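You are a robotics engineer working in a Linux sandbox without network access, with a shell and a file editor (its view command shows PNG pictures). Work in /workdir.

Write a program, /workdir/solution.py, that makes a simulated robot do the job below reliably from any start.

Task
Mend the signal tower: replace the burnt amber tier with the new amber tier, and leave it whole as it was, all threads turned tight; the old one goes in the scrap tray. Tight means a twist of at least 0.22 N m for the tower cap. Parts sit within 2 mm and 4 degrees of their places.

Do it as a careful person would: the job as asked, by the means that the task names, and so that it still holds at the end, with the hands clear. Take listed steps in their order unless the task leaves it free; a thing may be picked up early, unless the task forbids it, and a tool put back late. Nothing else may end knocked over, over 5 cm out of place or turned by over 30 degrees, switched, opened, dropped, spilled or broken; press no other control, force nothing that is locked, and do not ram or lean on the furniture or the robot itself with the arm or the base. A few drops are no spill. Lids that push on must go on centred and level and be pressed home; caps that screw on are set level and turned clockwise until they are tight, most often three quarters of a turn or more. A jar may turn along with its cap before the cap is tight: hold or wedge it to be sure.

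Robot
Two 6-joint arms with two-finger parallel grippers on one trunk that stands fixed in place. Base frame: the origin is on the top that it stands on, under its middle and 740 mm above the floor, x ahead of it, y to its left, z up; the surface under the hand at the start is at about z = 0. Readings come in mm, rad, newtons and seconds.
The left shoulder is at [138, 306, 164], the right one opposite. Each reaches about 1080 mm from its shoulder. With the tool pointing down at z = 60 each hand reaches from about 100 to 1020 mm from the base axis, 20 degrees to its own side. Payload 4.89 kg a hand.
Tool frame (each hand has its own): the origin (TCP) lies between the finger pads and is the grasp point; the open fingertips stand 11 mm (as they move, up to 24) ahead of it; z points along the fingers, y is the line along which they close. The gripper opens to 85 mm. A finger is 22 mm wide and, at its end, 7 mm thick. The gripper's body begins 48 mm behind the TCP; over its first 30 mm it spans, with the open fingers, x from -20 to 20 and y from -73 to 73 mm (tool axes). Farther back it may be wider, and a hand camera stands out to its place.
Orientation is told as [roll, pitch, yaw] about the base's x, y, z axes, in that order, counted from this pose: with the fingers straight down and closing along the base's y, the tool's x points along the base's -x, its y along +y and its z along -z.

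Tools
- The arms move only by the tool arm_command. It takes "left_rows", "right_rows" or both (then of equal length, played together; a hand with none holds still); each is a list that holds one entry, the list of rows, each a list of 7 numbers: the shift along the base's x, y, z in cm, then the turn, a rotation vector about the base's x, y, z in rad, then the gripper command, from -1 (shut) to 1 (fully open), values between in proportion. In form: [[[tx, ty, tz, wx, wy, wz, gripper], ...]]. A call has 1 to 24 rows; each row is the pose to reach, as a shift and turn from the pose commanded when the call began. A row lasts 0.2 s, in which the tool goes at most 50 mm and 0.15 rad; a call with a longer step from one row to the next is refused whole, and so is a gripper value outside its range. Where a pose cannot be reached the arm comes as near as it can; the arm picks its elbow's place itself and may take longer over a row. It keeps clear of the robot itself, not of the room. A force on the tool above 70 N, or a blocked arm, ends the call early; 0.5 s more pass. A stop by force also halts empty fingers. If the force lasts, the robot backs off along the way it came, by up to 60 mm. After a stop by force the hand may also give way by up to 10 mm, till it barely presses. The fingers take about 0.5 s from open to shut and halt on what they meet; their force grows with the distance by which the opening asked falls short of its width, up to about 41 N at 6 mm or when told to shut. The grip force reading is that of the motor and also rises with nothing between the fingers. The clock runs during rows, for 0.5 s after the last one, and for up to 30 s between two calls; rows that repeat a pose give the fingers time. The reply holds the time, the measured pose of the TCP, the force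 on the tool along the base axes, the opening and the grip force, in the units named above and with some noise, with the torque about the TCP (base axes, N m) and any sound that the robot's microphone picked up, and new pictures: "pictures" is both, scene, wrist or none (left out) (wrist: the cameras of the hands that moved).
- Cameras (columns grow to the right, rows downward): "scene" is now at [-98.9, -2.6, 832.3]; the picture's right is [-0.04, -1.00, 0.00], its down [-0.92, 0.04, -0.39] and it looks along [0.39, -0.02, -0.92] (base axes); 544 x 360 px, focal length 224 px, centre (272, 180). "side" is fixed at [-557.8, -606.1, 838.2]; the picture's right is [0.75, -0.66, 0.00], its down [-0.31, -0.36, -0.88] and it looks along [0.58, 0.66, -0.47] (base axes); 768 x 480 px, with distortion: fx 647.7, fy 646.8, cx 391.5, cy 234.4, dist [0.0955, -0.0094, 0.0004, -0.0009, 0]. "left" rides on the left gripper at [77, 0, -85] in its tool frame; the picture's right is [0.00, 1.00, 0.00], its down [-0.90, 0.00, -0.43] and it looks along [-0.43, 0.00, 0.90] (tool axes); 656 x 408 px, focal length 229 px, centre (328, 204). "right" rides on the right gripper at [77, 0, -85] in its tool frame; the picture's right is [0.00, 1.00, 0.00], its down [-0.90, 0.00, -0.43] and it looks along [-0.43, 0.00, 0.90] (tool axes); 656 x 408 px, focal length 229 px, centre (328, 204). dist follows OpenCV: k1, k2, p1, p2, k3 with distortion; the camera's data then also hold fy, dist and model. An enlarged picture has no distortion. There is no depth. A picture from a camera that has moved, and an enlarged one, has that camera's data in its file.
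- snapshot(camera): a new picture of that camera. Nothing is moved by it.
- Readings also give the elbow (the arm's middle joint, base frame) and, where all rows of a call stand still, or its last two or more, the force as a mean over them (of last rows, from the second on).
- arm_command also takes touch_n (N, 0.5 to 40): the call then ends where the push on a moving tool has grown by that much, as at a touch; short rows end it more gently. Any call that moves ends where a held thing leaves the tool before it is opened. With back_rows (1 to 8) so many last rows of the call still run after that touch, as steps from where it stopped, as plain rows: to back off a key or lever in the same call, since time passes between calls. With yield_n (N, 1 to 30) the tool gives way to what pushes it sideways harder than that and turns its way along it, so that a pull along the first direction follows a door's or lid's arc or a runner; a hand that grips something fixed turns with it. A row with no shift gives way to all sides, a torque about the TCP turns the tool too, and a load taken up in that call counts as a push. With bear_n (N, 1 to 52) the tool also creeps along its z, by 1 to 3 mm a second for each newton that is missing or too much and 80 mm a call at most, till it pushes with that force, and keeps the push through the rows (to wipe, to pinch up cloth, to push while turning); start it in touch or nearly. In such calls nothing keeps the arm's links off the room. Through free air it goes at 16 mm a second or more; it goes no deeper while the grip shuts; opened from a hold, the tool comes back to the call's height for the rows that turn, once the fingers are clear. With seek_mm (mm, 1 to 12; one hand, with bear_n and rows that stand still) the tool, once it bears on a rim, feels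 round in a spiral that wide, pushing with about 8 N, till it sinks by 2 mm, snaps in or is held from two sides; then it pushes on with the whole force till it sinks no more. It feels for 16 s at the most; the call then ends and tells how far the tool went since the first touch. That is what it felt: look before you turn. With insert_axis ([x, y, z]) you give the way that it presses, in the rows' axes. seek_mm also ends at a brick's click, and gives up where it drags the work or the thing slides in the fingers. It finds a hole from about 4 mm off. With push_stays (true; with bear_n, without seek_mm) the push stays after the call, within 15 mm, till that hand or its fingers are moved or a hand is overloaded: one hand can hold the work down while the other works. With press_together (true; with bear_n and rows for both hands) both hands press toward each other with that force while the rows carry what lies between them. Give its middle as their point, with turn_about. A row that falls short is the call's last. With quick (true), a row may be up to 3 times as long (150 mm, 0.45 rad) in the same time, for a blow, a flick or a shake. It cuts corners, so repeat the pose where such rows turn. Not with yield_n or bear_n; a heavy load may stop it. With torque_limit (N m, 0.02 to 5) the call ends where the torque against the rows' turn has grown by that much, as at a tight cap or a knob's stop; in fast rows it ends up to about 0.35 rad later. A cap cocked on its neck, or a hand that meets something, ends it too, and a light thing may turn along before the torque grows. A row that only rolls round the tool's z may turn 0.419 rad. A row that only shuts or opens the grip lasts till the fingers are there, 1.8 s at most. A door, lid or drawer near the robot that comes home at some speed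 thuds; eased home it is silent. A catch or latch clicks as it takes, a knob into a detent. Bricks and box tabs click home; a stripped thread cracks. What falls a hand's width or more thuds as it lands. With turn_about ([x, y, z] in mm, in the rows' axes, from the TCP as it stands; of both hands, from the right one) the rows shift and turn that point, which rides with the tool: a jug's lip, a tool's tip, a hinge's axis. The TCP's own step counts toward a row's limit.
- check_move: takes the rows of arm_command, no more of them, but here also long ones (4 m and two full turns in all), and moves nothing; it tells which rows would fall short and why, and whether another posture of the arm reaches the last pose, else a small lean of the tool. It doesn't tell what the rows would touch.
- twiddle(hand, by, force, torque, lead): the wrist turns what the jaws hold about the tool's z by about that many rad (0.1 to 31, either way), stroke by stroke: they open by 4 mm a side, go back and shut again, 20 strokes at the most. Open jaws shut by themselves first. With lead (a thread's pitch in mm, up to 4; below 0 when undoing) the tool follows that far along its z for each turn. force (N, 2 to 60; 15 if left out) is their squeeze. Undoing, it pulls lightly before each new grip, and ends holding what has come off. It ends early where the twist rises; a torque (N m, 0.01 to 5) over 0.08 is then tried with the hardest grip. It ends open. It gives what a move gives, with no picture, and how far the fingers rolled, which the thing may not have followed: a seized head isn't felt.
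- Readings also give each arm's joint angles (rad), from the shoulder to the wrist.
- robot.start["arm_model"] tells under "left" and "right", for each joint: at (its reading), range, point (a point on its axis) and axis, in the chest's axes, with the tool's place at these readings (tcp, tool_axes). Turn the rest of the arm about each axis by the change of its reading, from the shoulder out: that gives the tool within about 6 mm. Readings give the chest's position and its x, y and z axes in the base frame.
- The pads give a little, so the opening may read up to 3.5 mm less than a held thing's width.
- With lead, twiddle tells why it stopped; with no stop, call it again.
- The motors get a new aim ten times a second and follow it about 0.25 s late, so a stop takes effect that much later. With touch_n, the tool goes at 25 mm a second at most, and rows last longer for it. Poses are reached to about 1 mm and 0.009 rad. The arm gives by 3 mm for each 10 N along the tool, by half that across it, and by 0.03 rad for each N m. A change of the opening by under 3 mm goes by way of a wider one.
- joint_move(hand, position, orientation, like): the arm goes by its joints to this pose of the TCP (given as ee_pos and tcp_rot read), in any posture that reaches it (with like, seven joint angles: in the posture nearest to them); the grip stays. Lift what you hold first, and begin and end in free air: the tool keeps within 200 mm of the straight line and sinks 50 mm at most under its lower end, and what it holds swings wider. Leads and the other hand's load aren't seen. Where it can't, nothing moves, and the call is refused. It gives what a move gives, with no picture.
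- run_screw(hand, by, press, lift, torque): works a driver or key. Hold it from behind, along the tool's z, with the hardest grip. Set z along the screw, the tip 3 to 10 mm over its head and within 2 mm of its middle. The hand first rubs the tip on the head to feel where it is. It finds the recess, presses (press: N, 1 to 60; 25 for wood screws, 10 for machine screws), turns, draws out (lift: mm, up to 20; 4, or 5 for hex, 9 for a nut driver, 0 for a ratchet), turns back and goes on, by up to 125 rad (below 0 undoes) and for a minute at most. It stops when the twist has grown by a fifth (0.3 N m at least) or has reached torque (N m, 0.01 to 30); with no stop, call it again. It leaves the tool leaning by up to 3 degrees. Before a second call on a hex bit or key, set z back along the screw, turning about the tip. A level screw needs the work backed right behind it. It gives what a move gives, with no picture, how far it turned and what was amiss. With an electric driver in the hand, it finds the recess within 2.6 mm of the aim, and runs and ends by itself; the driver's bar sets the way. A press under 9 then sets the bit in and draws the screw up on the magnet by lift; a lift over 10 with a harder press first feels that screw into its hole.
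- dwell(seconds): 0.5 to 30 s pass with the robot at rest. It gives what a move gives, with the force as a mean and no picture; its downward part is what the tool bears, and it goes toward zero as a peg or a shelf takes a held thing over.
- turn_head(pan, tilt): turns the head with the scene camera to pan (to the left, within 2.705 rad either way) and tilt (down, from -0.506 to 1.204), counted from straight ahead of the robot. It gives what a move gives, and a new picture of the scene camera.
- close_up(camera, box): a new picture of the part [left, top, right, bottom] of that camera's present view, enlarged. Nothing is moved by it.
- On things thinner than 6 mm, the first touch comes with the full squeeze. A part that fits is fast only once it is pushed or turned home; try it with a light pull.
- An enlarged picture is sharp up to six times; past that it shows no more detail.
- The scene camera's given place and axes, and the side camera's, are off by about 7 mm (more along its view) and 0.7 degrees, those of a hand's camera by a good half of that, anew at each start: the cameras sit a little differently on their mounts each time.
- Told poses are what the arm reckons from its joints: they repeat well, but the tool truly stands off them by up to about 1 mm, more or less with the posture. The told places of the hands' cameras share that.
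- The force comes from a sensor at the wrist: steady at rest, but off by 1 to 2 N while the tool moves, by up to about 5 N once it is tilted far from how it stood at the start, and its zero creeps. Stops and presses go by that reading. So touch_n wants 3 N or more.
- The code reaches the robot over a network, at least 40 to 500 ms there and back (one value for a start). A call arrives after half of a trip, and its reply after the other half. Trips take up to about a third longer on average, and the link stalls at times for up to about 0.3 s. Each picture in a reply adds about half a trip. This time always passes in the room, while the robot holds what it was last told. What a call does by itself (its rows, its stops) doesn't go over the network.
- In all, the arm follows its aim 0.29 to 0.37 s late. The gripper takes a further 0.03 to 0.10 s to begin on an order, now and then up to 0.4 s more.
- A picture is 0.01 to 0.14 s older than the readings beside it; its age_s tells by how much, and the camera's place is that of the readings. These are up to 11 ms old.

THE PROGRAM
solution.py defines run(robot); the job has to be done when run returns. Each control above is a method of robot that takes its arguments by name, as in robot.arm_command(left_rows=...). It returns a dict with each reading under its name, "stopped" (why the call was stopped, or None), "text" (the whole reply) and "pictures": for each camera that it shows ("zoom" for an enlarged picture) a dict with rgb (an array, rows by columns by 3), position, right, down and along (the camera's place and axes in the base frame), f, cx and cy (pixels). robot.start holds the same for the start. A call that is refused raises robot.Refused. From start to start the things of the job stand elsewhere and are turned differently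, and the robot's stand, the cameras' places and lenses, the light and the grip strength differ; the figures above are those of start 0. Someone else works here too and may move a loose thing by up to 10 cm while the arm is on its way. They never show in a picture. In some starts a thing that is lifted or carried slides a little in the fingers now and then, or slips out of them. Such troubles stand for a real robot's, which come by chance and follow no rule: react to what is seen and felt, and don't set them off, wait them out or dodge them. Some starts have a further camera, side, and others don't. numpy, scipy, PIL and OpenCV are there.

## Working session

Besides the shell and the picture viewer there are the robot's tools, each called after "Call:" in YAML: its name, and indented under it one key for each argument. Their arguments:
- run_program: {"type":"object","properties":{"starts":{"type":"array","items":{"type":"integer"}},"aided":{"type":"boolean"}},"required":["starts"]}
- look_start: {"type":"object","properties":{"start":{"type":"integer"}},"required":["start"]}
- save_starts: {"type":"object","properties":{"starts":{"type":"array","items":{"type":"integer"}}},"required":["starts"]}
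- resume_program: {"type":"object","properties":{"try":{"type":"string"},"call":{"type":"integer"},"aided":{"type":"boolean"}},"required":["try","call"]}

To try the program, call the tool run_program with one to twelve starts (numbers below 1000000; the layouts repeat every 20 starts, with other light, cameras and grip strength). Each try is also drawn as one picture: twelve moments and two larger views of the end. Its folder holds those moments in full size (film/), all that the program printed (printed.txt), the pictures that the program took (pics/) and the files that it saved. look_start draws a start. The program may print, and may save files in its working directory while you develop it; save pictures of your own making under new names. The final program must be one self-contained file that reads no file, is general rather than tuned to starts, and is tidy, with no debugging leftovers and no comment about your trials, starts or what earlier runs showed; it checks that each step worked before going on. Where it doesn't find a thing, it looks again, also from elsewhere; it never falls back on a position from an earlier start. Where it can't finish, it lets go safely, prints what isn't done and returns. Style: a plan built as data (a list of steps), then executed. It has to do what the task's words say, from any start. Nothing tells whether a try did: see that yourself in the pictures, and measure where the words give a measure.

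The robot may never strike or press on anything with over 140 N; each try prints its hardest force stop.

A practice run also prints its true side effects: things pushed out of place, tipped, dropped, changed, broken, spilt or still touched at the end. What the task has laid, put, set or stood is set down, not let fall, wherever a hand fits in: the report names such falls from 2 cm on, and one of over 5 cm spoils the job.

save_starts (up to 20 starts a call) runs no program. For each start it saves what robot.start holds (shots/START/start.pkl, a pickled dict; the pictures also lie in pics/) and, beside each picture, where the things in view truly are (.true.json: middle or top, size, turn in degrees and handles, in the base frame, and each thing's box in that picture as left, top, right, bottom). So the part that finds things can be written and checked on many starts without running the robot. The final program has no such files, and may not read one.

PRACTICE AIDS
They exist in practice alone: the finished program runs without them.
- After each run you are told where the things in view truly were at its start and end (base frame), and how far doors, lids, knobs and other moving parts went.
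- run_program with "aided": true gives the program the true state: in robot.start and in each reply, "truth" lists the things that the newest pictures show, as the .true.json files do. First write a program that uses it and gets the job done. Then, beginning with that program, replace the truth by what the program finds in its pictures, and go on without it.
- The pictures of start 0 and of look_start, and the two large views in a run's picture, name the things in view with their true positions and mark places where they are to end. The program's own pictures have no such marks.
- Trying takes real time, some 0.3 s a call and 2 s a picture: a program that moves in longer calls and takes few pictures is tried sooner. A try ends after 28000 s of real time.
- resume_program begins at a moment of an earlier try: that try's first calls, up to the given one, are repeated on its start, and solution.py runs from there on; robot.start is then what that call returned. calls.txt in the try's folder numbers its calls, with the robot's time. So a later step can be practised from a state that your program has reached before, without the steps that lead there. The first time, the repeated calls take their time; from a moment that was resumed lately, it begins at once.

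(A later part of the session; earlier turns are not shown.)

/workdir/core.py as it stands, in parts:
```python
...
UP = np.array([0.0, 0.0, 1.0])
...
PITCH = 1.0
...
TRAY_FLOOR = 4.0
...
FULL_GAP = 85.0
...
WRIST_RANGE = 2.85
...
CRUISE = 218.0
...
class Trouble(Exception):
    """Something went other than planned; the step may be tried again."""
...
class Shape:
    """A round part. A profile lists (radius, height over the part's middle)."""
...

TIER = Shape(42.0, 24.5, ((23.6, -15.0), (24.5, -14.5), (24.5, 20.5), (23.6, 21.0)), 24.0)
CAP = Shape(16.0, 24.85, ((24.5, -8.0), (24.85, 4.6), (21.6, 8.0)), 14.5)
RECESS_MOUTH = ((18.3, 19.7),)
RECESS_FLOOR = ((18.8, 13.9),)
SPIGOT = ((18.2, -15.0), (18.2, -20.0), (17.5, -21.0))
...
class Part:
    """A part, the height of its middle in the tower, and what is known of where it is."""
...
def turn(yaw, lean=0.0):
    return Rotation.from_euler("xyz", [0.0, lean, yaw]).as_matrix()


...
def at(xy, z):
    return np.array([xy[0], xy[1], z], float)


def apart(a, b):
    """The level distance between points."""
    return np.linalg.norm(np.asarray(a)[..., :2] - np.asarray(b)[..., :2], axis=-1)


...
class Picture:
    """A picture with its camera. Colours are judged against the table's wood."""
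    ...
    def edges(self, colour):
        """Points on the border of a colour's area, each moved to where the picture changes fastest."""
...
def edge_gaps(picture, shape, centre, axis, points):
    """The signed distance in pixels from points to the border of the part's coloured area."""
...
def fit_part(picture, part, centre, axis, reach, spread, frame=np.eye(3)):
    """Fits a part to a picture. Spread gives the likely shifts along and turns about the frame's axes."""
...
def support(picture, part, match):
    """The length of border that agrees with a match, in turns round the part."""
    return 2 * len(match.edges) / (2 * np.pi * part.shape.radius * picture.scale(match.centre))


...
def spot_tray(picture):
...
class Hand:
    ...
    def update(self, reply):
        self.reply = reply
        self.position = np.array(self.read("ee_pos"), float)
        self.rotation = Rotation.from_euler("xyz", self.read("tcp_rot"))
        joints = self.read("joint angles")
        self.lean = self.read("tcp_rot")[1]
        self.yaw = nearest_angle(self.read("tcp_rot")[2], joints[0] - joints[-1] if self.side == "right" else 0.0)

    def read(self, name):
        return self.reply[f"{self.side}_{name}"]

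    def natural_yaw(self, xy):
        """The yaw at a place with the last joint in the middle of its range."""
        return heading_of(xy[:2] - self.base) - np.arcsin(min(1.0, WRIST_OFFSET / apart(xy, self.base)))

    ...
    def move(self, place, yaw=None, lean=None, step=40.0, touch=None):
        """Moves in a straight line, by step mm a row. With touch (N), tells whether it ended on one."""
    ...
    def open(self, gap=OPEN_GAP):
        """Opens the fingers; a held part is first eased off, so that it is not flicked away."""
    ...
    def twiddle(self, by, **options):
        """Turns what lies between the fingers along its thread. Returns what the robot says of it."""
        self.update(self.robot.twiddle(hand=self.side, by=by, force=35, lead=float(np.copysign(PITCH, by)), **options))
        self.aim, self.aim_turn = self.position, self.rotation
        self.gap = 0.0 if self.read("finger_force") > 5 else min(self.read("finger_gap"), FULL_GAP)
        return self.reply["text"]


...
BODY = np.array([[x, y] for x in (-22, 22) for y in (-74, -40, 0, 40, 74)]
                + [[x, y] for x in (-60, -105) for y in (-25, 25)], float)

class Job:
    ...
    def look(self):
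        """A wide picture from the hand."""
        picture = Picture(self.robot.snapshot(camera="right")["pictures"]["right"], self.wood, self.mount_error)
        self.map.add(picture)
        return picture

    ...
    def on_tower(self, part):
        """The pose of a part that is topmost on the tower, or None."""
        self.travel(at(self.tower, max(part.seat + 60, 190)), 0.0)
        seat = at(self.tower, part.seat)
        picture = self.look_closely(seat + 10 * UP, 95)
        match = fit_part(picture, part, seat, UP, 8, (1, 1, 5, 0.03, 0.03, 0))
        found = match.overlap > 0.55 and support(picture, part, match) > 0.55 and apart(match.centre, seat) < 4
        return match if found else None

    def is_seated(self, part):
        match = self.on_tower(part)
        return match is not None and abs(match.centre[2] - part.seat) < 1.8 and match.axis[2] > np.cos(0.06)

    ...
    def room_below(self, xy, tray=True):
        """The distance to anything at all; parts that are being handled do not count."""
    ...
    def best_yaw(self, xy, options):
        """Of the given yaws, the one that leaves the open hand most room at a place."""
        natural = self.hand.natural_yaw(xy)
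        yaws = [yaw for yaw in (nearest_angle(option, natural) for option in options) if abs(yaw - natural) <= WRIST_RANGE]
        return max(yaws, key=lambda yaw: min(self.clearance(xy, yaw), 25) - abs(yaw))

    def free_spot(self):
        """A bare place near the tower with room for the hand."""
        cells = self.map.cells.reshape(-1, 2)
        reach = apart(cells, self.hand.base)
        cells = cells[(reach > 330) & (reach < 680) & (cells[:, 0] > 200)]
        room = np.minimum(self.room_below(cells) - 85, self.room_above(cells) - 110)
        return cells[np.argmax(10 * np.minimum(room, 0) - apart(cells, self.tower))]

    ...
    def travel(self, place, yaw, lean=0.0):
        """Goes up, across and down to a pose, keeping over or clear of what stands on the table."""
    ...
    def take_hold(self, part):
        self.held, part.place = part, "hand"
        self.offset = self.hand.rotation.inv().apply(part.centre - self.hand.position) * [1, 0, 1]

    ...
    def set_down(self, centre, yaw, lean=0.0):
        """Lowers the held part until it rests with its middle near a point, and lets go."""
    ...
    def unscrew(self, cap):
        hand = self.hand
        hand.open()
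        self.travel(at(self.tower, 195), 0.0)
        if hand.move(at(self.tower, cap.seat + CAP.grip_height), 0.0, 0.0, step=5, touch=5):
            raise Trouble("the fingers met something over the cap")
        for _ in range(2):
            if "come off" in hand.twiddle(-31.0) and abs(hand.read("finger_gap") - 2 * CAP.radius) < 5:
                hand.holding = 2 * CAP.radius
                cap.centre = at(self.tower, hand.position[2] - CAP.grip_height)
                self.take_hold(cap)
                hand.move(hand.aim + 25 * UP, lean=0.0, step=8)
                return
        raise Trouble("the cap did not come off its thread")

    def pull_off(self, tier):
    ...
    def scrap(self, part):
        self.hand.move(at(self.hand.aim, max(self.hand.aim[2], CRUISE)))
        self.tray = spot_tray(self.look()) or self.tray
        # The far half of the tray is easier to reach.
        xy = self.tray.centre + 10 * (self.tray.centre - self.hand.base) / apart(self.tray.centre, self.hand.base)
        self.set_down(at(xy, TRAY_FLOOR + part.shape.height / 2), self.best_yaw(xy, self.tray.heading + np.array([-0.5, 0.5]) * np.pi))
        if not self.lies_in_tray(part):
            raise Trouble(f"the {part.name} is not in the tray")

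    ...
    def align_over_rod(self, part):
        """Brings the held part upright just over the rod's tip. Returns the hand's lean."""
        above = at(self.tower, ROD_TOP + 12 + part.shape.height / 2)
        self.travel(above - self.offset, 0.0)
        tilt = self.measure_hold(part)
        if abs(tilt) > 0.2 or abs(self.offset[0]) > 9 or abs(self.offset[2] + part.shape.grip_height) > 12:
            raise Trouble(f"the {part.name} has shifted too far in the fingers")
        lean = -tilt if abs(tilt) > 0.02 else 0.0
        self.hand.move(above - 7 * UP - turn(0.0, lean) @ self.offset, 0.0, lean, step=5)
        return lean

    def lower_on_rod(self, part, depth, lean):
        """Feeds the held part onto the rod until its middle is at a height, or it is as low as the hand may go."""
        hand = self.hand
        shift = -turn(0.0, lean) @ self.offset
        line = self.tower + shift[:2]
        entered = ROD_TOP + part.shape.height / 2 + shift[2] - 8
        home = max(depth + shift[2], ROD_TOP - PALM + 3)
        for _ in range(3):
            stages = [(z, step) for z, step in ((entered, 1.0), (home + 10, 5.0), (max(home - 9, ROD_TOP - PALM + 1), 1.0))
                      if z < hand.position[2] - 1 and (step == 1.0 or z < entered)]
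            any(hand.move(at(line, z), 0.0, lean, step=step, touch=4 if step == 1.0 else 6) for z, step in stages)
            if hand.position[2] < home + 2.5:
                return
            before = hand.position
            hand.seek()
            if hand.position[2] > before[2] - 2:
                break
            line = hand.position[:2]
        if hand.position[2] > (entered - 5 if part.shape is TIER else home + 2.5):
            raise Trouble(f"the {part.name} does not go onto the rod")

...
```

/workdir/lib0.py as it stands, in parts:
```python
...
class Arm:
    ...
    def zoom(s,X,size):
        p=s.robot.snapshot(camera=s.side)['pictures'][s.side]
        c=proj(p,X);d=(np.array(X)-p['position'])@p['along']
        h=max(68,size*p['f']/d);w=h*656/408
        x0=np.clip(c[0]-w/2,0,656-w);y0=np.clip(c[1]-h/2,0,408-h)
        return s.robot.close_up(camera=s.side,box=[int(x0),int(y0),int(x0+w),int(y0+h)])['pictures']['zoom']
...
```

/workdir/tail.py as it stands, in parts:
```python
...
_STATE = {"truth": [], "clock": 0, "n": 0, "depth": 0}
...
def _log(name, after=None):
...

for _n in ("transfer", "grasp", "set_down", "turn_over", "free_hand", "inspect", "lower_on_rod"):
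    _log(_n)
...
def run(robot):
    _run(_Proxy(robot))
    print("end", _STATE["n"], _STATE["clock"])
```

View /workdir/v/a.png

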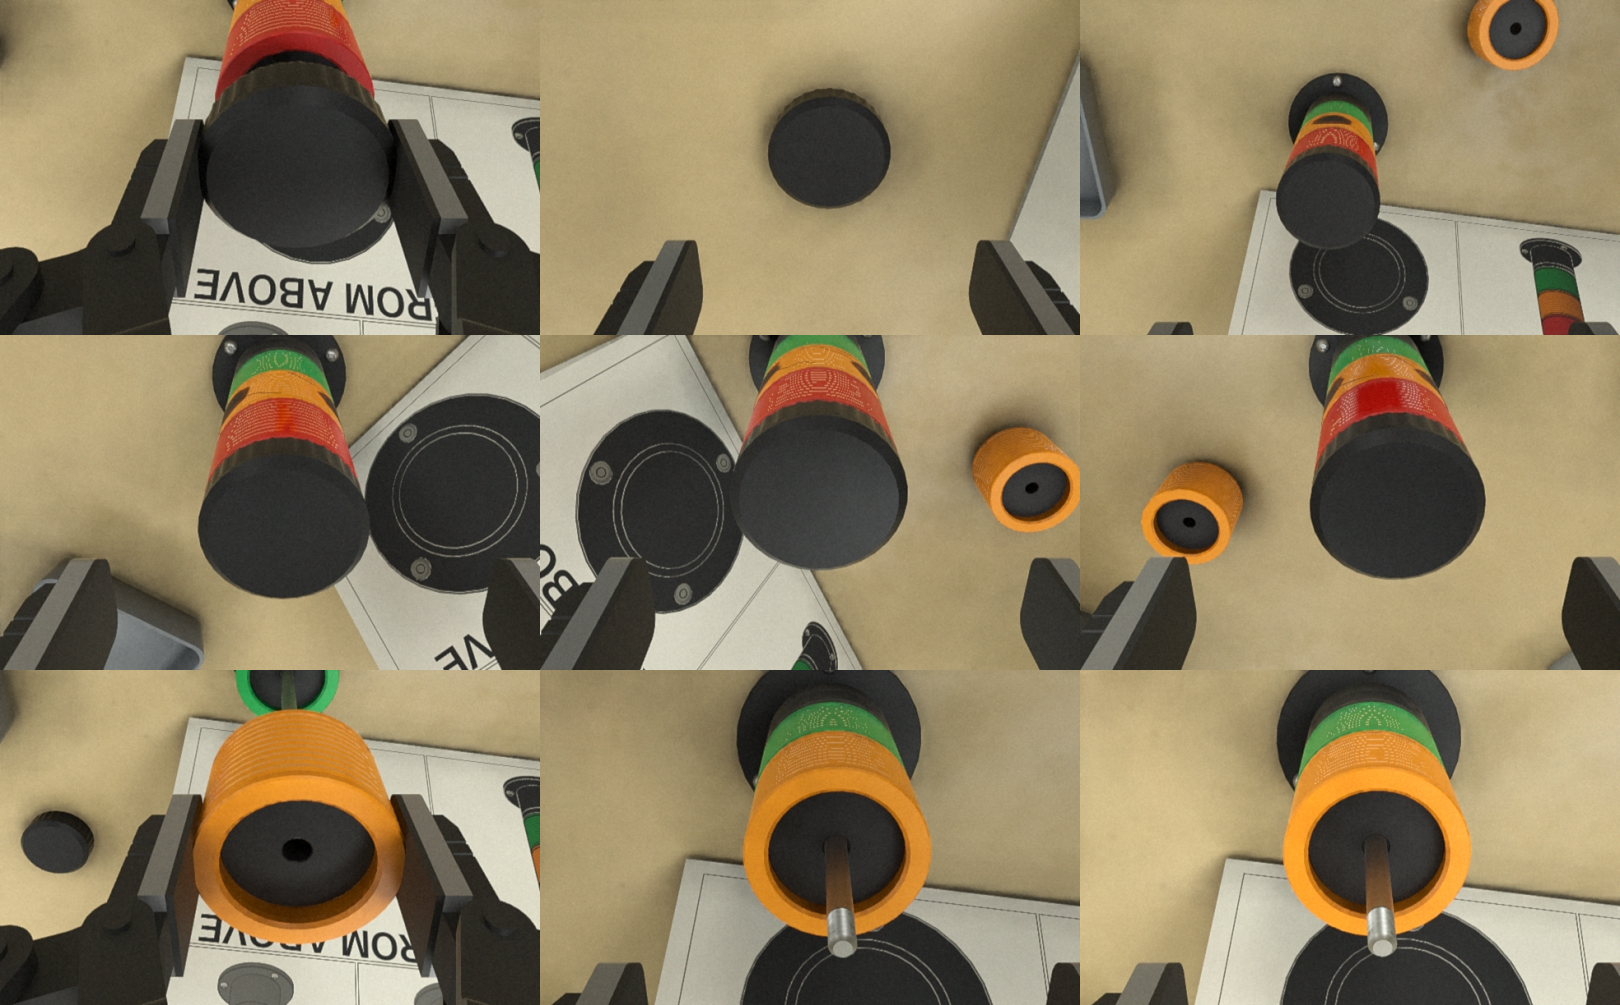

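```bash
cd /workdir && cat > t_model.py <<'EOF'
import json,glob,re,numpy as np,cv2,core
from core import *
from scipy.optimize import least_squares
runs={'010_start1':([275.1,-0.6],[-2.3,0.4,-0.2,-3.1,-3.9,-1.6]),'010_start0':([275.4,149.8],[-5.5,0.3,3.,0.2,-5.8,-0.4]),'010_start4':([225.,99.9],[-0.8,0.9,-2.,-4.4,0.8,0.4])}
def load(path,wood=None,me=np.zeros(6)):
    d=json.load(open(path+'.json'));d['rgb']=cv2.imread(path+'.png')[...,::-1]
    return Picture(d,wood,me)
data=[]
for r,(T,me) in runs.items():
    me=np.array(me)*[1,1,1,1e-3,1e-3,1e-3]
    wood=load(sorted(glob.glob(f'runs/{r}/pics/*right.png'))[1][:-4]).wood
    cnt={}
    for f in sorted(glob.glob(f'runs/{r}/pics/*zoom.png'))[4:]:
        p=load(f[:-4],wood,me)
        tcp=p.told_origin+p.told_axes@np.array([0,0,0])
        fw=p.told_axes[:,2].copy();fw[2]=0;fw/=np.linalg.norm(fw)
        tcp=p.told_origin+76.6*fw-83.8*UP
        for col,seat in (('amber',91.),('red',127.)):
            part=Part(col,TIER,col,seat)
            if p.masks[col].mean()<0.04: continue
            if tcp[2]<110: role,z='table',21.
            elif tcp[2]>200: role,z='hand',tcp[2]-24.5
            else: role,z='tower',seat
            m=fit_part(p,part,at(tcp,z),UP,14,(3,3,5,.03,.03,0))
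            if m.overlap<0.7 or support(p,part,m)<1: continue
            k=(role,col);cnt[k]=cnt.get(k,0)+1
            if cnt[k]>1: continue
            print(r,f[-12:],role,col,np.round(m.centre,1),np.round(m.axis,3),len(m.edges))
            pts=p.edges(col);pts=pts[np.abs(edge_gaps(p,TIER,m.centre,m.axis,pts))<4]
            data.append((p,role,z,m.centre,pts))
def setm(q):
    core.TIER=Shape(42.,q[1],((q[0]-.9,-15.),(q[0],q[8]),(q[1],q[2]),(q[3],21.)),24.)
    core.RECESS_MOUTH=((q[4],q[5]),);core.RECESS_FLOOR=((q[6],q[7]),)
q0=np.array([24.5,24.5,20.5,23.6,18.3,19.7,18.8,13.9,-14.5])
def res(x):
    setm(x[:9]);out=[]
    for i,(p,role,z,c,pts) in enumerate(data):
        d=x[9+3*i:12+3*i]
        out.append(edge_gaps(p,core.TIER,at(c,z)+d,UP,pts));out.append([d[2]*(1 if role=='hand' else 30)])
    out.append((x[:9]-q0)*2)
    return np.concatenate(out)
x0=np.r_[q0,np.zeros(3*len(data))]
s=least_squares(res,x0,loss='cauchy',f_scale=1.0,diff_step=None,max_nfev=25)
print(np.round(s.x[:9],2));print(np.round(s.x[9:].reshape(-1,3),1));print(np.median(np.abs(s.fun)))
EOF
time python3 t_model.py
```

```text
010_start1 083_zoom.png table amber [247.2 192.8  22. ] [ 0.007 -0.001  1.   ] 413
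010_start1 091_zoom.png hand amber [275.1  -0.8 188.7] [0.01  0.001 1.   ] 544
010_start1 101_zoom.png tower amber [274.9  -0.5  92.4] [0.01  0.001 1.   ] 522
010_start1 105_zoom.png table red [385.1 -80.5  21.8] [ 0.007 -0.001  1.   ] 411
010_start1 127_zoom.png hand red [275.3  -1.  188.7] [ 0.012 -0.004  1.   ] 513
010_start1 136_zoom.png tower red [274.9  -0.6 127.8] [ 0.009 -0.002  1.   ] 544
010_start0 088_zoom.png table amber [156.6 278.5  22.8] [0.013 0.001 1.   ] 423
010_start0 095_zoom.png hand amber [275.5 149.4 188.1] [ 0.015 -0.001  1.   ] 530
010_start0 104_zoom.png tower amber [275.2 149.6  93.2] [0.016 0.001 1.   ] 531
010_start0 198_zoom.png table red [205.4  49.4  22.6] [0.002 0.003 1.   ] 419
010_start0 206_zoom.png hand red [275.1 149.3 186.2] [0.01  0.001 1.   ] 493
010_start0 215_zoom.png tower red [275.4 150.  128.6] [0.011 0.001 1.   ] 557
010_start4 083_zoom.png table amber [  7.2 255.2  22.9] [ 0.012 -0.001  1.   ] 424
010_start4 092_zoom.png hand amber [224.5 100.  188.6] [ 0.007 -0.004  1.   ] 537
010_start4 101_zoom.png tower amber [224.5 100.3  93. ] [0.015 0.002 1.   ] 518
010_start4 126_zoom.png table red [224.5 236.   22.2] [0.012 0.004 1.   ] 407
010_start4 133_zoom.png hand red [224.6 100.3 189.1] [0.011 0.003 1.   ] 488
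010_start4 146_zoom.png tower red [224.6  99.5 128.1] [0.011 0.    1.   ] 540
[ 24.83  24.75  20.5   23.6   18.23  19.78  18.89  13.77 -14.69]
[[ 0.6 -0.  -0. ]
 [ 0.7  0.  -1.1]
 [ 0.7  0.   0. ]
 [ 0.6  0.  -0.3]
 [ 0.7 -0.  -0.9]
 [ 0.6  0.  -0.3]
 [ 0.7  0.1  0.6]
 [ 0.7  0.1 -0.4]
 [ 0.7  0.   0.9]
 [ 0.3  0.6  0.4]
 [ 0.7  0.1 -3.2]
 [ 0.7  0.1  0.5]
 [ 0.5 -0.1  0.7]
 [ 0.6 -0.   0.1]
 [ 0.7  0.   0.7]
 [ 0.7  0.  -0. ]
 [ 0.7  0.  -0.5]
 [ 0.7 -0.   0. ]]
0.21105676394665807
real	0m21.758s
user	0m25.041s
sys	0m0.271s
```

```bash
cd /workdir && python3 - <<'EOF'
s=open('core.py').read()
def rep(a,b):
    global s
    assert s.count(a)==1,(s.count(a),a)
    s=s.replace(a,b)
rep("TIER = Shape(42.0, 24.5, ((23.6, -15.0), (24.5, -14.5), (24.5, 20.5), (23.6, 21.0)), 24.0)","TIER = Shape(42.0, 24.8, ((23.9, -15.0), (24.8, -14.7), (24.8, 20.5), (23.6, 21.0)), 24.0)")
rep("RECESS_MOUTH = ((18.3, 19.7),)\nRECESS_FLOOR = ((18.8, 13.9),)","RECESS_MOUTH = ((18.25, 19.8),)\nRECESS_FLOOR = ((18.9, 13.8),)")
rep('''        """Turns what lies between the fingers along its thread. Returns what the robot says of it."""
        self.update(self.robot.twiddle(hand=self.side, by=by, force=35, lead=float(np.copysign(PITCH, by)), **options))
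        self.aim, self.aim_turn = self.position, self.rotation
        self.gap = 0.0 if self.read("finger_force") > 5 else min(self.read("finger_gap"), FULL_GAP)
        return self.reply["text"]
''','''        """Turns what lies between the fingers along its thread until the robot stops. Returns the reason, if any."""
        for _ in range(3):
            self.update(self.robot.twiddle(hand=self.side, by=by, force=35, lead=float(np.copysign(PITCH, by)), **options))
            self.aim, self.aim_turn = self.position, self.rotation
            self.gap = 0.0 if self.read("finger_force") > 5 else min(self.read("finger_gap"), FULL_GAP)
            if self.reply["stopped"]:
                break
        return self.reply["stopped"] or ""
''')
rep('''        for _ in range(2):
            if "come off" in hand.twiddle(-31.0) and abs(hand.read("finger_gap") - 2 * CAP.radius) < 5:
                hand.holding = 2 * CAP.radius
                cap.centre = at(self.tower, hand.position[2] - CAP.grip_height)
                self.take_hold(cap)
                hand.move(hand.aim + 25 * UP, lean=0.0, step=8)
                return
        raise Trouble("the cap did not come off its thread")
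''','''        if "come off" not in hand.twiddle(-31.0) or abs(hand.read("finger_gap") - 2 * CAP.radius) > 5:
            cap.place = "lost"
            raise Trouble("the cap did not come off its thread")
        hand.holding = 2 * CAP.radius
        cap.centre = at(self.tower, hand.position[2] - CAP.grip_height)
        self.take_hold(cap)
        hand.move(hand.aim + 25 * UP, lean=0.0, step=8)
''')
rep("self.travel(at(self.tower, max(part.seat + 60, 190)), 0.0)","self.travel(at(self.tower, max(part.seat + 60, 190)), self.clear_view())")
rep("abs(match.centre[2] - part.seat) < 1.8 and","abs(match.centre[2] - part.seat) < (2 if part.shape is CAP else 3) and")
rep('''    def free_spot(self):''','''    def clear_view(self):
        """The yaw at which the hand's camera sees the top of the tower against bare table."""
        def room(yaw):
            return self.room_below(self.tower + np.outer(np.arange(100, 280, 20), turn(yaw)[:2, 0])).min()

        yaws = self.hand.natural_yaw(self.tower) + np.linspace(-WRIST_RANGE, WRIST_RANGE, 39)
        return max(yaws, key=lambda yaw: min(room(yaw), 40) - 10 * abs(yaw))

    def free_spot(self):''')
rep('''        self.travel(above - self.offset, 0.0)
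        tilt''','''        yaw = self.clear_view()
        self.travel(above + turn(yaw) @ ([45, 0, 0] - self.offset), yaw)
        tilt''')
rep('''        self.hand.move(above - 7 * UP - turn(0.0, lean) @ self.offset, 0.0, lean, step=5)
''','''        self.hand.move(above - turn(0.0, lean) @ self.offset, 0.0, lean, step=15)
''')
rep('''        self.hand.move(at(self.hand.aim, max(self.hand.aim[2], CRUISE)))
        self.tray = spot_tray(self.look()) or self.tray
        # The far half of the tray is easier to reach.
        xy = self.tray.centre + 10 * (self.tray.centre - self.hand.base) / apart(self.tray.centre, self.hand.base)
        self.set_down(at(xy, TRAY_FLOOR + part.shape.height / 2), self.best_yaw(xy, self.tray.heading + np.array([-0.5, 0.5]) * np.pi))
''','''        for _ in range(3):
            last = self.tray.centre
            yaw = self.best_yaw(last, self.tray.heading + np.array([-0.5, 0.5]) * np.pi)
            self.travel(at(last, CRUISE) + 35 * turn(yaw)[:, 0], yaw)
            self.tray = spot_tray(self.look()) or self.tray
            if apart(self.tray.centre, last) < 15:
                break
        self.set_down(at(self.tray.centre, TRAY_FLOOR + part.shape.height / 2), yaw)
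''')
rep('''+ [[x, y] for x in (-60, -105) for y in (-25, 25)], float)''','''+ [[x, y] for x in (35, -60, -105) for y in (-25, 25)], float)''')
open('core.py','w').write(s)
EOF
grep -n "twiddle" runs/010_start4/calls.txt | head -4 | cut -c1-400; grep -n '"stopped"' lib0.py | head; cat runs/004_start1/printed.txt | grep -i "come off" | cut -c1-400
```

```text
21:21 118.0 s twiddle
22:22 136.9 s twiddle
139:139 457.3 s twiddle
147:147 541.5 s twiddle
['clock: 162.1', 'right_ee_pos: [274.0, -0.5, 182.1]', 'right_tcp_rot: [0.005, 0.002, -2.805]', 'right_force: [0.3, 0.1, -0.6]', 'right_torque: [-0.01, 0.03, 0.0]', 'right_finger_gap: 49.9', 'right_finger_force: 25.0', 'right_joint angles: [0.813, -0.009, 0.0, 2.014, 2.004, 1.578, -2.665]', 'right_elbow: [52.0, -418.0, 589.1]', 'fingers rolled: -3.84', 'strokes: 2', 'stopped: it has come off its t
```

```bash
cd /workdir && grep -A1 -B1 -i "come off" runs/004_start1/printed.txt | cut -c1-700; grep -B1 -A1 -i "torque asked" runs/00[78]_start1/printed.txt | cut -c1-700
```

```text
   TRUE tower cap [275.0, 0.0, 159.0] -111.0 0
['clock: 162.1', 'right_ee_pos: [274.0, -0.5, 182.1]', 'right_tcp_rot: [0.005, 0.002, -2.805]', 'right_force: [0.3, 0.1, -0.6]', 'right_torque: [-0.01, 0.03, 0.0]', 'right_finger_gap: 49.9', 'right_finger_force: 25.0', 'right_joint angles: [0.813, -0.009, 0.0, 2.014, 2.004, 1.578, -2.665]', 'right_elbow: [52.0, -418.0, 589.1]', 'fingers rolled: -3.84', 'strokes: 2', 'stopped: it has come off its thread and is still held']
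   TRUE tower cap [275.0, 0.0, 164.0] 109.0 0
runs/007_start1/printed.txt-   TRUE tower cap [275.0, 0.0, 158.0] -75.0 0
runs/007_start1/printed.txt:['clock: 469.1', 'right_ee_pos: [274.7, -0.4, 169.6]', 'right_tcp_rot: [0.002, 0.0, 0.567]', 'right_force: [0.1, -0.6, 0.2]', 'right_mean force: [0.15, -0.28, 0.29]', 'right_torque: [0.08, 0.0, -0.01]', 'right_finger_gap: 73.1', 'right_finger_force: 0.1', 'fingers rolled: 12.828', 'strokes: 7', 'stopped: the twist at the wrist rose to the torque asked for']
runs/007_start1/printed.txt-   TRUE tower cap [275.0, 0.0, 156.0] -119.0 0
```

```bash
cd /workdir && python3 - <<'EOF'
s=open('core.py').read()
a='''            if self.reply["stopped"]:
                break
        return self.reply["stopped"] or ""
'''
b='''            reason = self.reply["text"].partition("stopped:")[2]
            if reason:
                break
        return reason
'''
assert a in s
open('core.py','w').write(s.replace(a,b))
t=open('tail.py').read()
t=t.replace('''for _n in ("transfer", "grasp", "set_down",''','''_log("clear_view", lambda j: "") if False else None
for _n in ("transfer", "grasp", "set_down",''')
t=t.replace('''    print("end", _STATE["n"], _STATE["clock"])''','''    print("end", _STATE["n"], _STATE["clock"])
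    print(" " * 1500)''')
open('tail.py','w').write(t)
EOF
cat core.py tail.py > solution.py && python3 -c "import solution"
```

```text
(no output)
```

Call:
run_program:
  starts: [0,2,3,5,6,7,8,13,15,18]
  aided: true

```text
start 0: the program ran to its end; ended at 488 s after 147 calls; force stops 0; side effects: none; picture: runs/011_start0/film.png
truly, at the start (base frame, mm): green tier middle [275.0, 150.0, 55.0], turned -90.0 degrees; new amber tier middle [205.0, 266.0, 21.0], turned -96.0 degrees; red tier middle [275.0, 150.0, 127.0], turned -90.0 degrees; tower cap middle [275.0, 150.0, 156.0], turned -90.0 degrees; burnt amber tier middle [275.0, 150.0, 91.0], turned -90.0 degrees; scrap tray top [280.0, -100.0, 4.0], turned -90.0 degrees; parts bin middle [600.0, 740.0, 63.0], turned -92.0 degrees; leaflet middle [451.0, 282.0, 133.0], turned -98.0 degrees; scrap tray middle [280.0, -100.0, 18.0], turned -90.0 degrees
truly, at the end (base frame, mm): green tier middle [275.0, 150.0, 55.0], turned -90.0 degrees; new amber tier middle [275.0, 150.0, 91.0], turned -95.0 degrees; red tier middle [275.0, 150.0, 127.0], turned -28.0 degrees; tower cap middle [275.0, 150.0, 156.0], turned 60.0 degrees; burnt amber tier middle [282.0, -100.0, 25.0], turned -90.0 degrees; scrap tray top [280.0, -100.0, 4.0], turned -90.0 degrees; scrap tray middle [280.0, -100.0, 18.0], turned -90.0 degrees
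.0, 176.0], 0))
  [126 t360] lower_on_rod cap 159.000 0.000
      #127 arm_command [275.8 149.7 174.7] F [-0.8, 0.4, 1.2] gap 49.6 stopped in row 19 (right hand): the force on the tool changed by as much as was asked; the commanded pose now lies on the row's line, as far along as the tool got
      #132 twiddle [275.3 149.9 173.4] F [0.2, -0.4, 0.5] gap 73.3 fingers rolled: 15.708 | strokes: 6
      #133 twiddle [275.3 149.8 173.8] F [0.3, -0.4, -0.3] gap 72.9 fingers rolled: 1.763 | strokes: 3 | stopped: the twist at the wrist rose to the torque asked for
  [138 t473] prove_twist cap -> 0.590 
  [143 t481] on_tower cap -> Match([275.3 149.8 156.2] ax [  1.   0. 100.] ov 0.88 n 229) ([275.0, 150.0, 156.0], 0)
The cap bears a twist of 0.59 N m.
[143 t481] inspect 
  [146 t486] lies_in_tray burnt tier -> True (Tray(centre=array([282.6, -99.3]), heading=np.float64(1.5663616309476966)), ([282.0, -100.0, 25.0], 0))
The tower is mended and the burnt tier is in the scrap tray.
end 147 487.5

start 2: the program ran to its end; ended at 530 s after 151 calls; force stops 0; side effects: none; picture: runs/011_start2/film.png
truly, at the start (base frame, mm): green tier middle [225.0, 0.0, 55.0], turned -90.0 degrees; new amber tier middle [236.0, 89.0, 21.0], turned -57.0 degrees; red tier middle [225.0, 0.0, 127.0], turned -90.0 degrees; tower cap middle [225.0, 0.0, 156.0], turned -90.0 degrees; burnt amber tier middle [225.0, 0.0, 91.0], turned -90.0 degrees; scrap tray top [230.0, -250.0, 4.0], turned -90.0 degrees; leaflet middle [501.0, 150.0, 133.0], turned -81.0 degrees
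truly, at the end (base frame, mm): green tier middle [225.0, 0.0, 55.0], turned -90.0 degrees; new amber tier middle [225.0, 0.0, 91.0], turned 18.0 degrees; red tier middle [225.0, 0.0, 127.0], turned -90.0 degrees; tower cap middle [225.0, 0.0, 156.0], turned 44.0 degrees; burnt amber tier middle [232.0, -249.0, 25.0], turned -90.0 degrees; scrap tray top [230.0, -250.0, 4.0], turned -90.0 degrees; scrap tray middle [230.0, -250.0, 18.0], turned -90.0 degrees
, -19.0, 176.0], 0))
  [125 t390] lower_on_rod cap 159.000 0.000
      #126 arm_command [225.8   0.2 174.8] F [0.1, 0.3, 1.0] gap 50.0 stopped in row 19 (right hand): the force on the tool changed by as much as was asked; the commanded pose now lies on the row's line, as far along as the tool got
      #131 twiddle [225.7   0.1 171.8] F [0.3, 0.7, 0.7] gap 74.0 fingers rolled: 15.882 | strokes: 6
      #132 twiddle [225.6   0.3 172.6] F [0.0, 0.7, 0.9] gap 74.0 fingers rolled: 1.85 | strokes: 3 | stopped: the twist at the wrist rose to the torque asked for
  [142 t514] prove_twist cap -> 0.500 
  [147 t522] on_tower cap -> Match([225.9   0.7 156.1] ax [ -0.   0. 100.] ov 0.97 n 280) ([225.0, 0.0, 156.0], 0)
The cap bears a twist of 0.50 N m.
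[147 t522] inspect 
  [150 t527] lies_in_tray burnt tier -> True (Tray(centre=array([ 233.8, -249.6]), heading=np.float64(1.5746003252385736)), ([232.0, -249.0, 25.0], 0))
The tower is mended and the burnt tier is in the scrap tray.
end 151 530.2

start 3: the program ran to its end; ended at 455 s after 137 calls; force stops 0; side effects: none; picture: runs/011_start3/film.png
truly, at the start (base frame, mm): green tier middle [225.0, 50.0, 55.0], turned -90.0 degrees; new amber tier middle [299.0, 138.0, 21.0], turned -170.0 degrees; red tier middle [225.0, 50.0, 127.0], turned -90.0 degrees; tower cap middle [225.0, 50.0, 156.0], turned -90.0 degrees; burnt amber tier middle [225.0, 50.0, 91.0], turned -90.0 degrees; scrap tray top [230.0, -200.0, 4.0], turned -90.0 degrees; leaflet middle [504.0, 231.0, 133.0], turned -109.0 degrees
truly, at the end (base frame, mm): green tier middle [225.0, 50.0, 55.0], turned -90.0 degrees; new amber tier middle [225.0, 50.0, 91.0], turned -170.0 degrees; red tier middle [225.0, 50.0, 127.0], turned -90.0 degrees; tower cap middle [225.0, 50.0, 156.0], turned 63.0 degrees; burnt amber tier middle [231.0, -200.0, 25.0], turned -90.0 degrees; scrap tray top [230.0, -200.0, 4.0], turned -90.0 degrees; scrap tray middle [230.0, -200.0, 18.0], turned -90.0 degrees
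0, 175.0], 0))
  [116 t329] lower_on_rod cap 159.000 0.000
      #117 arm_command [224.7  49.9 174. ] F [-0.4, -0.6, 0.8] gap 49.6 stopped in row 20 (right hand): the force on the tool changed by as much as was asked; the commanded pose now lies on the row's line, as far along as the tool got
      #122 twiddle [225.   49.2 173.2] F [-0.1, 0.1, -0.2] gap 73.3 fingers rolled: 15.708 | strokes: 6
      #123 twiddle [225.8  50.3 173.2] F [0.0, 0.2, -0.1] gap 73.3 fingers rolled: 1.833 | strokes: 3 | stopped: the twist at the wrist rose to the torque asked for
  [128 t440] prove_twist cap -> 0.480 
  [133 t448] on_tower cap -> Match([224.9  50.1 156.2] ax [ -0.   0. 100.] ov 0.97 n 279) ([225.0, 50.0, 156.0], 0)
The cap bears a twist of 0.48 N m.
[133 t448] inspect 
  [136 t452] lies_in_tray burnt tier -> True (Tray(centre=array([ 232. , -200.2]), heading=np.float64(1.568251410057217)), ([231.0, -200.0, 25.0], 0))
The tower is mended and the burnt tier is in the scrap tray.
end 137 454.4

start 5: the program ran to its end; ended at 485 s after 136 calls; force stops 0; side effects: none; picture: runs/011_start5/film.png
truly, at the start (base frame, mm): green tier middle [325.0, 100.0, 55.0], turned -90.0 degrees; new amber tier middle [266.0, -10.0, 21.0], turned -42.0 degrees; red tier middle [325.0, 100.0, 127.0], turned -90.0 degrees; tower cap middle [325.0, 100.0, 156.0], turned -90.0 degrees; burnt amber tier middle [325.0, 100.0, 91.0], turned -90.0 degrees; scrap tray top [330.0, -150.0, 4.0], turned -90.0 degrees; leaflet middle [611.0, 337.0, 133.0], turned -70.0 degrees; scrap tray middle [330.0, -150.0, 18.0], turned -90.0 degrees
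truly, at the end (base frame, mm): green tier middle [325.0, 101.0, 55.0], turned -90.0 degrees; new amber tier middle [325.0, 100.0, 91.0], turned 2.0 degrees; red tier middle [325.0, 100.0, 127.0], turned -90.0 degrees; tower cap middle [325.0, 100.0, 156.0], turned 53.0 degrees; burnt amber tier middle [332.0, -149.0, 25.0], turned -90.0 degrees; scrap tray top [330.0, -150.0, 4.0], turned -90.0 degrees; scrap tray middle [330.0, -150.0, 18.0], turned -90.0 degrees
75.0], 0))
  [114 t351] lower_on_rod cap 159.000 0.000
      #115 arm_command [325.6 100.3 174.2] F [-0.3, -0.5, -0.2] gap 49.7 stopped in row 19 (right hand): the force on the tool changed by as much as was asked; the commanded pose now lies on the row's line, as far along as the tool got
      #120 twiddle [324.7 100.2 173.7] F [0.0, 0.0, -1.0] gap 73.2 fingers rolled: 15.882 | strokes: 6
      #121 twiddle [325.2 100.6 174.1] F [-0.3, -0.2, -1.0] gap 73.6 fingers rolled: 1.763 | strokes: 3 | stopped: the twist at the wrist rose to the torque asked for
  [127 t469] prove_twist cap -> 0.470 
  [132 t477] on_tower cap -> Match([325.6 100.6 156. ] ax [ -0.  -0. 100.] ov 0.97 n 283) ([325.0, 100.0, 156.0], 0)
The cap bears a twist of 0.47 N m.
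[132 t477] inspect 
  [135 t482] lies_in_tray burnt tier -> True (Tray(centre=array([ 333.7, -149. ]), heading=np.float64(1.5667275492814736)), ([332.0, -149.0, 25.0], 0))
The tower is mended and the burnt tier is in the scrap tray.
end 136 484.8

start 6: the program ran to its end; ended at 449 s after 139 calls; force stops 0; side effects: none; picture: runs/011_start6/film.png
truly, at the start (base frame, mm): green tier middle [325.0, 150.0, 55.0], turned -90.0 degrees; new amber tier middle [280.0, 45.0, 21.0], turned -57.0 degrees; red tier middle [325.0, 150.0, 127.0], turned -90.0 degrees; tower cap middle [325.0, 150.0, 156.0], turned -90.0 degrees; burnt amber tier middle [325.0, 150.0, 91.0], turned -90.0 degrees; scrap tray top [330.0, -100.0, 4.0], turned -90.0 degrees; leaflet middle [596.0, 384.0, 133.0], turned -81.0 degrees
truly, at the end (base frame, mm): green tier middle [325.0, 150.0, 55.0], turned -90.0 degrees; new amber tier middle [325.0, 149.0, 91.0], turned -118.0 degrees; red tier middle [325.0, 150.0, 127.0], turned -90.0 degrees; tower cap middle [325.0, 150.0, 156.0], turned 58.0 degrees; burnt amber tier middle [332.0, -100.0, 25.0], turned -90.0 degrees; scrap tray top [330.0, -100.0, 4.0], turned -90.0 degrees; scrap tray middle [330.0, -100.0, 18.0], turned -90.0 degrees
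 144.0, 176.0], 0))
  [116 t320] lower_on_rod cap 159.000 0.000
      #117 arm_command [324.8 150.3 174.5] F [0.6, 0.7, 1.0] gap 49.6 stopped in row 19 (right hand): the force on the tool changed by as much as was asked; the commanded pose now lies on the row's line, as far along as the tool got
      #122 twiddle [324.5 150.2 172.4] F [0.3, 0.3, 0.9] gap 73.6 fingers rolled: 15.882 | strokes: 6
      #123 twiddle [324.6 150.3 172.5] F [0.8, 0.5, 0.8] gap 73.2 fingers rolled: 1.815 | strokes: 3 | stopped: the twist at the wrist rose to the torque asked for
  [130 t436] prove_twist cap -> 0.510 
  [135 t443] on_tower cap -> Match([324.6 150.  156. ] ax [ -0.   0. 100.] ov 0.97 n 287) ([325.0, 150.0, 156.0], 0)
The cap bears a twist of 0.51 N m.
[135 t443] inspect 
  [138 t447] lies_in_tray burnt tier -> True (Tray(centre=array([ 332., -100.]), heading=np.float64(1.5702148255708779)), ([332.0, -100.0, 25.0], 0))
The tower is mended and the burnt tier is in the scrap tray.
end 139 448.7

start 7: the program ran to its end; ended at 452 s after 133 calls; force stops 0; side effects: none; picture: runs/011_start7/film.png
truly, at the start (base frame, mm): green tier middle [275.0, 0.0, 55.0], turned -90.0 degrees; new amber tier middle [210.0, 211.0, 21.0], turned 34.0 degrees; red tier middle [275.0, 0.0, 127.0], turned -90.0 degrees; tower cap middle [275.0, 0.0, 156.0], turned -90.0 degrees; burnt amber tier middle [275.0, 0.0, 91.0], turned -90.0 degrees; scrap tray top [280.0, -250.0, 4.0], turned -90.0 degrees; leaflet middle [527.0, 230.0, 133.0], turned -99.0 degrees
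truly, at the end (base frame, mm): green tier middle [275.0, 0.0, 55.0], turned -90.0 degrees; new amber tier middle [274.0, 0.0, 91.0], turned 30.0 degrees; red tier middle [275.0, 0.0, 127.0], turned -90.0 degrees; tower cap middle [275.0, 0.0, 156.0], turned 55.0 degrees; burnt amber tier middle [282.0, -250.0, 25.0], turned -90.0 degrees; scrap tray top [280.0, -250.0, 4.0], turned -90.0 degrees; scrap tray middle [280.0, -250.0, 18.0], turned -90.0 degrees
, -3.0, 176.0], 0))
  [112 t324] lower_on_rod cap 159.000 0.000
      #113 arm_command [275.7  -0.  174.2] F [1.0, 0.7, 0.5] gap 49.7 stopped in row 20 (right hand): the force on the tool changed by as much as was asked; the commanded pose now lies on the row's line, as far along as the tool got
      #118 twiddle [275.2  -0.5 173.6] F [0.0, 0.5, 0.5] gap 73.1 fingers rolled: 15.882 | strokes: 6
      #119 twiddle [275.3  -0.3 173.9] F [-0.5, 0.3, 0.6] gap 73.1 fingers rolled: 1.868 | strokes: 3 | stopped: the twist at the wrist rose to the torque asked for
  [124 t439] prove_twist cap -> 0.430 
  [129 t446] on_tower cap -> Match([275.7   0.2 155.8] ax [ -0.   0. 100.] ov 0.97 n 272) ([275.0, 0.0, 156.0], 0)
The cap bears a twist of 0.43 N m.
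[129 t446] inspect 
  [132 t450] lies_in_tray burnt tier -> True (Tray(centre=array([ 283.2, -250.5]), heading=np.float64(1.568089756179049)), ([282.0, -250.0, 25.0], 0))
The tower is mended and the burnt tier is in the scrap tray.
end 133 452.3

start 8: the program ran to its end; ended at 436 s after 137 calls; force stops 0; side effects: none; picture: runs/011_start8/film.png
truly, at the start (base frame, mm): green tier middle [325.0, 50.0, 55.0], turned -90.0 degrees; new amber tier middle [485.0, 244.0, 21.0], turned 87.0 degrees; red tier middle [325.0, 50.0, 127.0], turned -90.0 degrees; tower cap middle [325.0, 50.0, 156.0], turned -90.0 degrees; burnt amber tier middle [325.0, 50.0, 91.0], turned -90.0 degrees; scrap tray top [330.0, -200.0, 4.0], turned -90.0 degrees; leaflet middle [654.0, 254.0, 133.0], turned -85.0 degrees
truly, at the end (base frame, mm): green tier middle [325.0, 50.0, 55.0], turned -90.0 degrees; new amber tier middle [325.0, 51.0, 91.0], turned 88.0 degrees; red tier middle [325.0, 50.0, 127.0], turned -90.0 degrees; tower cap middle [325.0, 50.0, 156.0], turned 52.0 degrees; burnt amber tier middle [333.0, -198.0, 25.0], turned -90.0 degrees; scrap tray top [330.0, -200.0, 4.0], turned -90.0 degrees; scrap tray middle [330.0, -200.0, 18.0], turned -90.0 degrees
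40.0, 176.0], 0))
  [115 t310] lower_on_rod cap 159.000 0.000
      #116 arm_command [324.9  49.8 174. ] F [0.3, 0.0, 0.8] gap 49.6 stopped in row 22 (right hand): the force on the tool changed by as much as was asked; the commanded pose now lies on the row's line, as far along as the tool got
      #121 twiddle [324.7  49.5 172.3] F [0.7, 0.4, 0.0] gap 73.2 fingers rolled: 15.882 | strokes: 6
      #122 twiddle [325.6  50.5 173. ] F [0.3, -0.3, 0.7] gap 73.6 fingers rolled: 1.798 | strokes: 3 | stopped: the twist at the wrist rose to the torque asked for
  [128 t424] prove_twist cap -> 0.390 
  [133 t430] on_tower cap -> Match([324.8  50.7 155.4] ax [ -0.  -0. 100.] ov 0.97 n 268) ([325.0, 50.0, 156.0], 0)
The cap bears a twist of 0.39 N m.
[133 t430] inspect 
  [136 t434] lies_in_tray burnt tier -> True (Tray(centre=array([ 332.3, -198.7]), heading=np.float64(1.5711313508995826)), ([333.0, -198.0, 25.0], 0))
The tower is mended and the burnt tier is in the scrap tray.
end 137 435.7

start 13: the program ran to its end; ended at 465 s after 130 calls; force stops 0; side effects: none; picture: runs/011_start13/film.png
truly, at the start (base frame, mm): green tier middle [325.0, 0.0, 55.0], turned -90.0 degrees; new amber tier middle [430.0, -2.0, 21.0], turned 86.0 degrees; red tier middle [325.0, 0.0, 127.0], turned -90.0 degrees; tower cap middle [325.0, 0.0, 156.0], turned -90.0 degrees; burnt amber tier middle [325.0, 0.0, 91.0], turned -90.0 degrees; scrap tray top [330.0, -250.0, 4.0], turned -90.0 degrees; leaflet middle [598.0, 267.0, 133.0], turned -85.0 degrees
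truly, at the end (base frame, mm): green tier middle [325.0, 0.0, 55.0], turned -90.0 degrees; new amber tier middle [325.0, 0.0, 91.0], turned 41.0 degrees; red tier middle [325.0, 0.0, 127.0], turned -90.0 degrees; tower cap middle [325.0, 0.0, 156.0], turned 54.0 degrees; burnt amber tier middle [333.0, -250.0, 25.0], turned -90.0 degrees; scrap tray top [330.0, -250.0, 4.0], turned -90.0 degrees; scrap tray middle [330.0, -250.0, 18.0], turned -90.0 degrees
0, 176.0], 0))
  [109 t334] lower_on_rod cap 159.000 0.000
      #110 arm_command [324.3  -0.  174.1] F [0.4, 0.2, -0.1] gap 49.6 stopped in row 20 (right hand): the force on the tool changed by as much as was asked; the commanded pose now lies on the row's line, as far along as the tool got
      #115 twiddle [325.    0.4 172.7] F [0.2, -0.7, -0.8] gap 73.2 fingers rolled: 16.057 | strokes: 6
      #116 twiddle [324.4   0.3 172.8] F [1.0, -0.7, -0.3] gap 73.6 fingers rolled: 1.414 | strokes: 3 | stopped: the twist at the wrist rose to the torque asked for
  [121 t450] prove_twist cap -> 0.400 
  [126 t457] on_tower cap -> Match([324.3  -0.2 155.7] ax [ -1.   0. 100.] ov 0.97 n 270) ([325.0, 0.0, 156.0], 0)
The cap bears a twist of 0.40 N m.
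[126 t457] inspect 
  [129 t462] lies_in_tray burnt tier -> True (Tray(centre=array([ 331.8, -250.4]), heading=np.float64(1.5717127664941297)), ([333.0, -250.0, 25.0], 0))
The tower is mended and the burnt tier is in the scrap tray.
end 130 464.7

start 15: the program ran to its end; ended at 472 s after 133 calls; force stops 0; side effects: none; picture: runs/011_start15/film.png
truly, at the start (base frame, mm): green tier middle [325.0, 100.0, 55.0], turned -90.0 degrees; new amber tier middle [270.0, 175.0, 21.0], turned -128.0 degrees; red tier middle [325.0, 100.0, 127.0], turned -90.0 degrees; tower cap middle [325.0, 100.0, 156.0], turned -90.0 degrees; burnt amber tier middle [325.0, 100.0, 91.0], turned -90.0 degrees; scrap tray top [330.0, -150.0, 4.0], turned -90.0 degrees; leaflet middle [549.0, 352.0, 133.0], turned -88.0 degrees
truly, at the end (base frame, mm): green tier middle [325.0, 100.0, 55.0], turned -92.0 degrees; new amber tier middle [325.0, 100.0, 91.0], turned -105.0 degrees; red tier middle [325.0, 100.0, 127.0], turned -176.0 degrees; tower cap middle [325.0, 100.0, 156.0], turned 60.0 degrees; burnt amber tier middle [332.0, -150.0, 25.0], turned -90.0 degrees; scrap tray top [330.0, -150.0, 4.0], turned -90.0 degrees; scrap tray middle [330.0, -150.0, 18.0], turned -90.0 degrees
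, 98.0, 183.0], 0))
  [112 t339] lower_on_rod cap 159.000 0.000
      #113 arm_command [325.   99.9 167.9] F [0.0, -0.3, 0.2] gap 49.7 stopped in row 20 (right hand): the force on the tool changed by as much as was asked; the commanded pose now lies on the row's line, as far along as the tool got
      #118 twiddle [324.5 100.  172.6] F [0.3, 0.2, 0.2] gap 73.3 fingers rolled: 15.882 | strokes: 6
      #119 twiddle [324.9 100.3 173.1] F [0.4, 0.2, 0.3] gap 73.3 fingers rolled: 1.78 | strokes: 3 | stopped: the twist at the wrist rose to the torque asked for
  [124 t457] prove_twist cap -> 0.400 
  [129 t464] on_tower cap -> Match([324.7  99.6 156.4] ax [ -1.  -0. 100.] ov 0.97 n 281) ([325.0, 100.0, 156.0], 0)
The cap bears a twist of 0.40 N m.
[129 t464] inspect 
  [132 t469] lies_in_tray burnt tier -> True (Tray(centre=array([ 332.6, -150.5]), heading=np.float64(1.57001828428243)), ([332.0, -150.0, 25.0], 0))
The tower is mended and the burnt tier is in the scrap tray.
end 133 471.9

start 18: the program ran to its end; ended at 428 s after 134 calls; force stops 0; side effects: none; picture: runs/011_start18/film.png
truly, at the start (base frame, mm): green tier middle [275.0, 100.0, 55.0], turned -90.0 degrees; new amber tier middle [136.0, 112.0, 21.0], turned -150.0 degrees; red tier middle [275.0, 100.0, 127.0], turned -90.0 degrees; tower cap middle [275.0, 100.0, 156.0], turned -90.0 degrees; burnt amber tier middle [275.0, 100.0, 91.0], turned -90.0 degrees; scrap tray top [280.0, -150.0, 4.0], turned -90.0 degrees; leaflet middle [483.0, 352.0, 133.0], turned -93.0 degrees; parts bin middle [600.0, 690.0, 63.0], turned -92.0 degrees; scrap tray middle [280.0, -150.0, 18.0], turned -90.0 degrees
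truly, at the end (base frame, mm): green tier middle [275.0, 100.0, 55.0], turned -90.0 degrees; new amber tier middle [275.0, 100.0, 91.0], turned -150.0 degrees; red tier middle [275.0, 100.0, 127.0], turned -90.0 degrees; tower cap middle [275.0, 100.0, 156.0], turned 58.0 degrees; burnt amber tier middle [282.0, -149.0, 25.0], turned -89.0 degrees; scrap tray top [280.0, -150.0, 4.0], turned -90.0 degrees; scrap tray middle [280.0, -150.0, 18.0], turned -90.0 degrees
 180.0], 0))
  [112 t303] lower_on_rod cap 159.000 0.000
      #113 arm_command [275.7 100.2 170.5] F [1.4, -1.0, -0.5] gap 49.7 stopped in row 21 (right hand): the force on the tool changed by as much as was asked; the commanded pose now lies on the row's line, as far along as the tool got
      #118 twiddle [275.2 100.  172.7] F [0.3, -1.3, -0.9] gap 73.6 fingers rolled: 15.882 | strokes: 6
      #119 twiddle [275.7 100.5 173.3] F [0.4, -1.0, -0.3] gap 73.6 fingers rolled: 1.902 | strokes: 3 | stopped: the twist at the wrist rose to the torque asked for
  [125 t416] prove_twist cap -> 0.470 
  [130 t422] on_tower cap -> Match([275.6 100.5 156.1] ax [ -0.   0. 100.] ov 0.96 n 273) ([275.0, 100.0, 156.0], 0)
The cap bears a twist of 0.47 N m.
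[130 t422] inspect 
  [133 t426] lies_in_tray burnt tier -> True (Tray(centre=array([ 283.3, -150.1]), heading=np.float64(1.573270060929694)), ([282.0, -149.0, 25.0], 0))
The tower is mended and the burnt tier is in the scrap tray.
end 134 427.9
```

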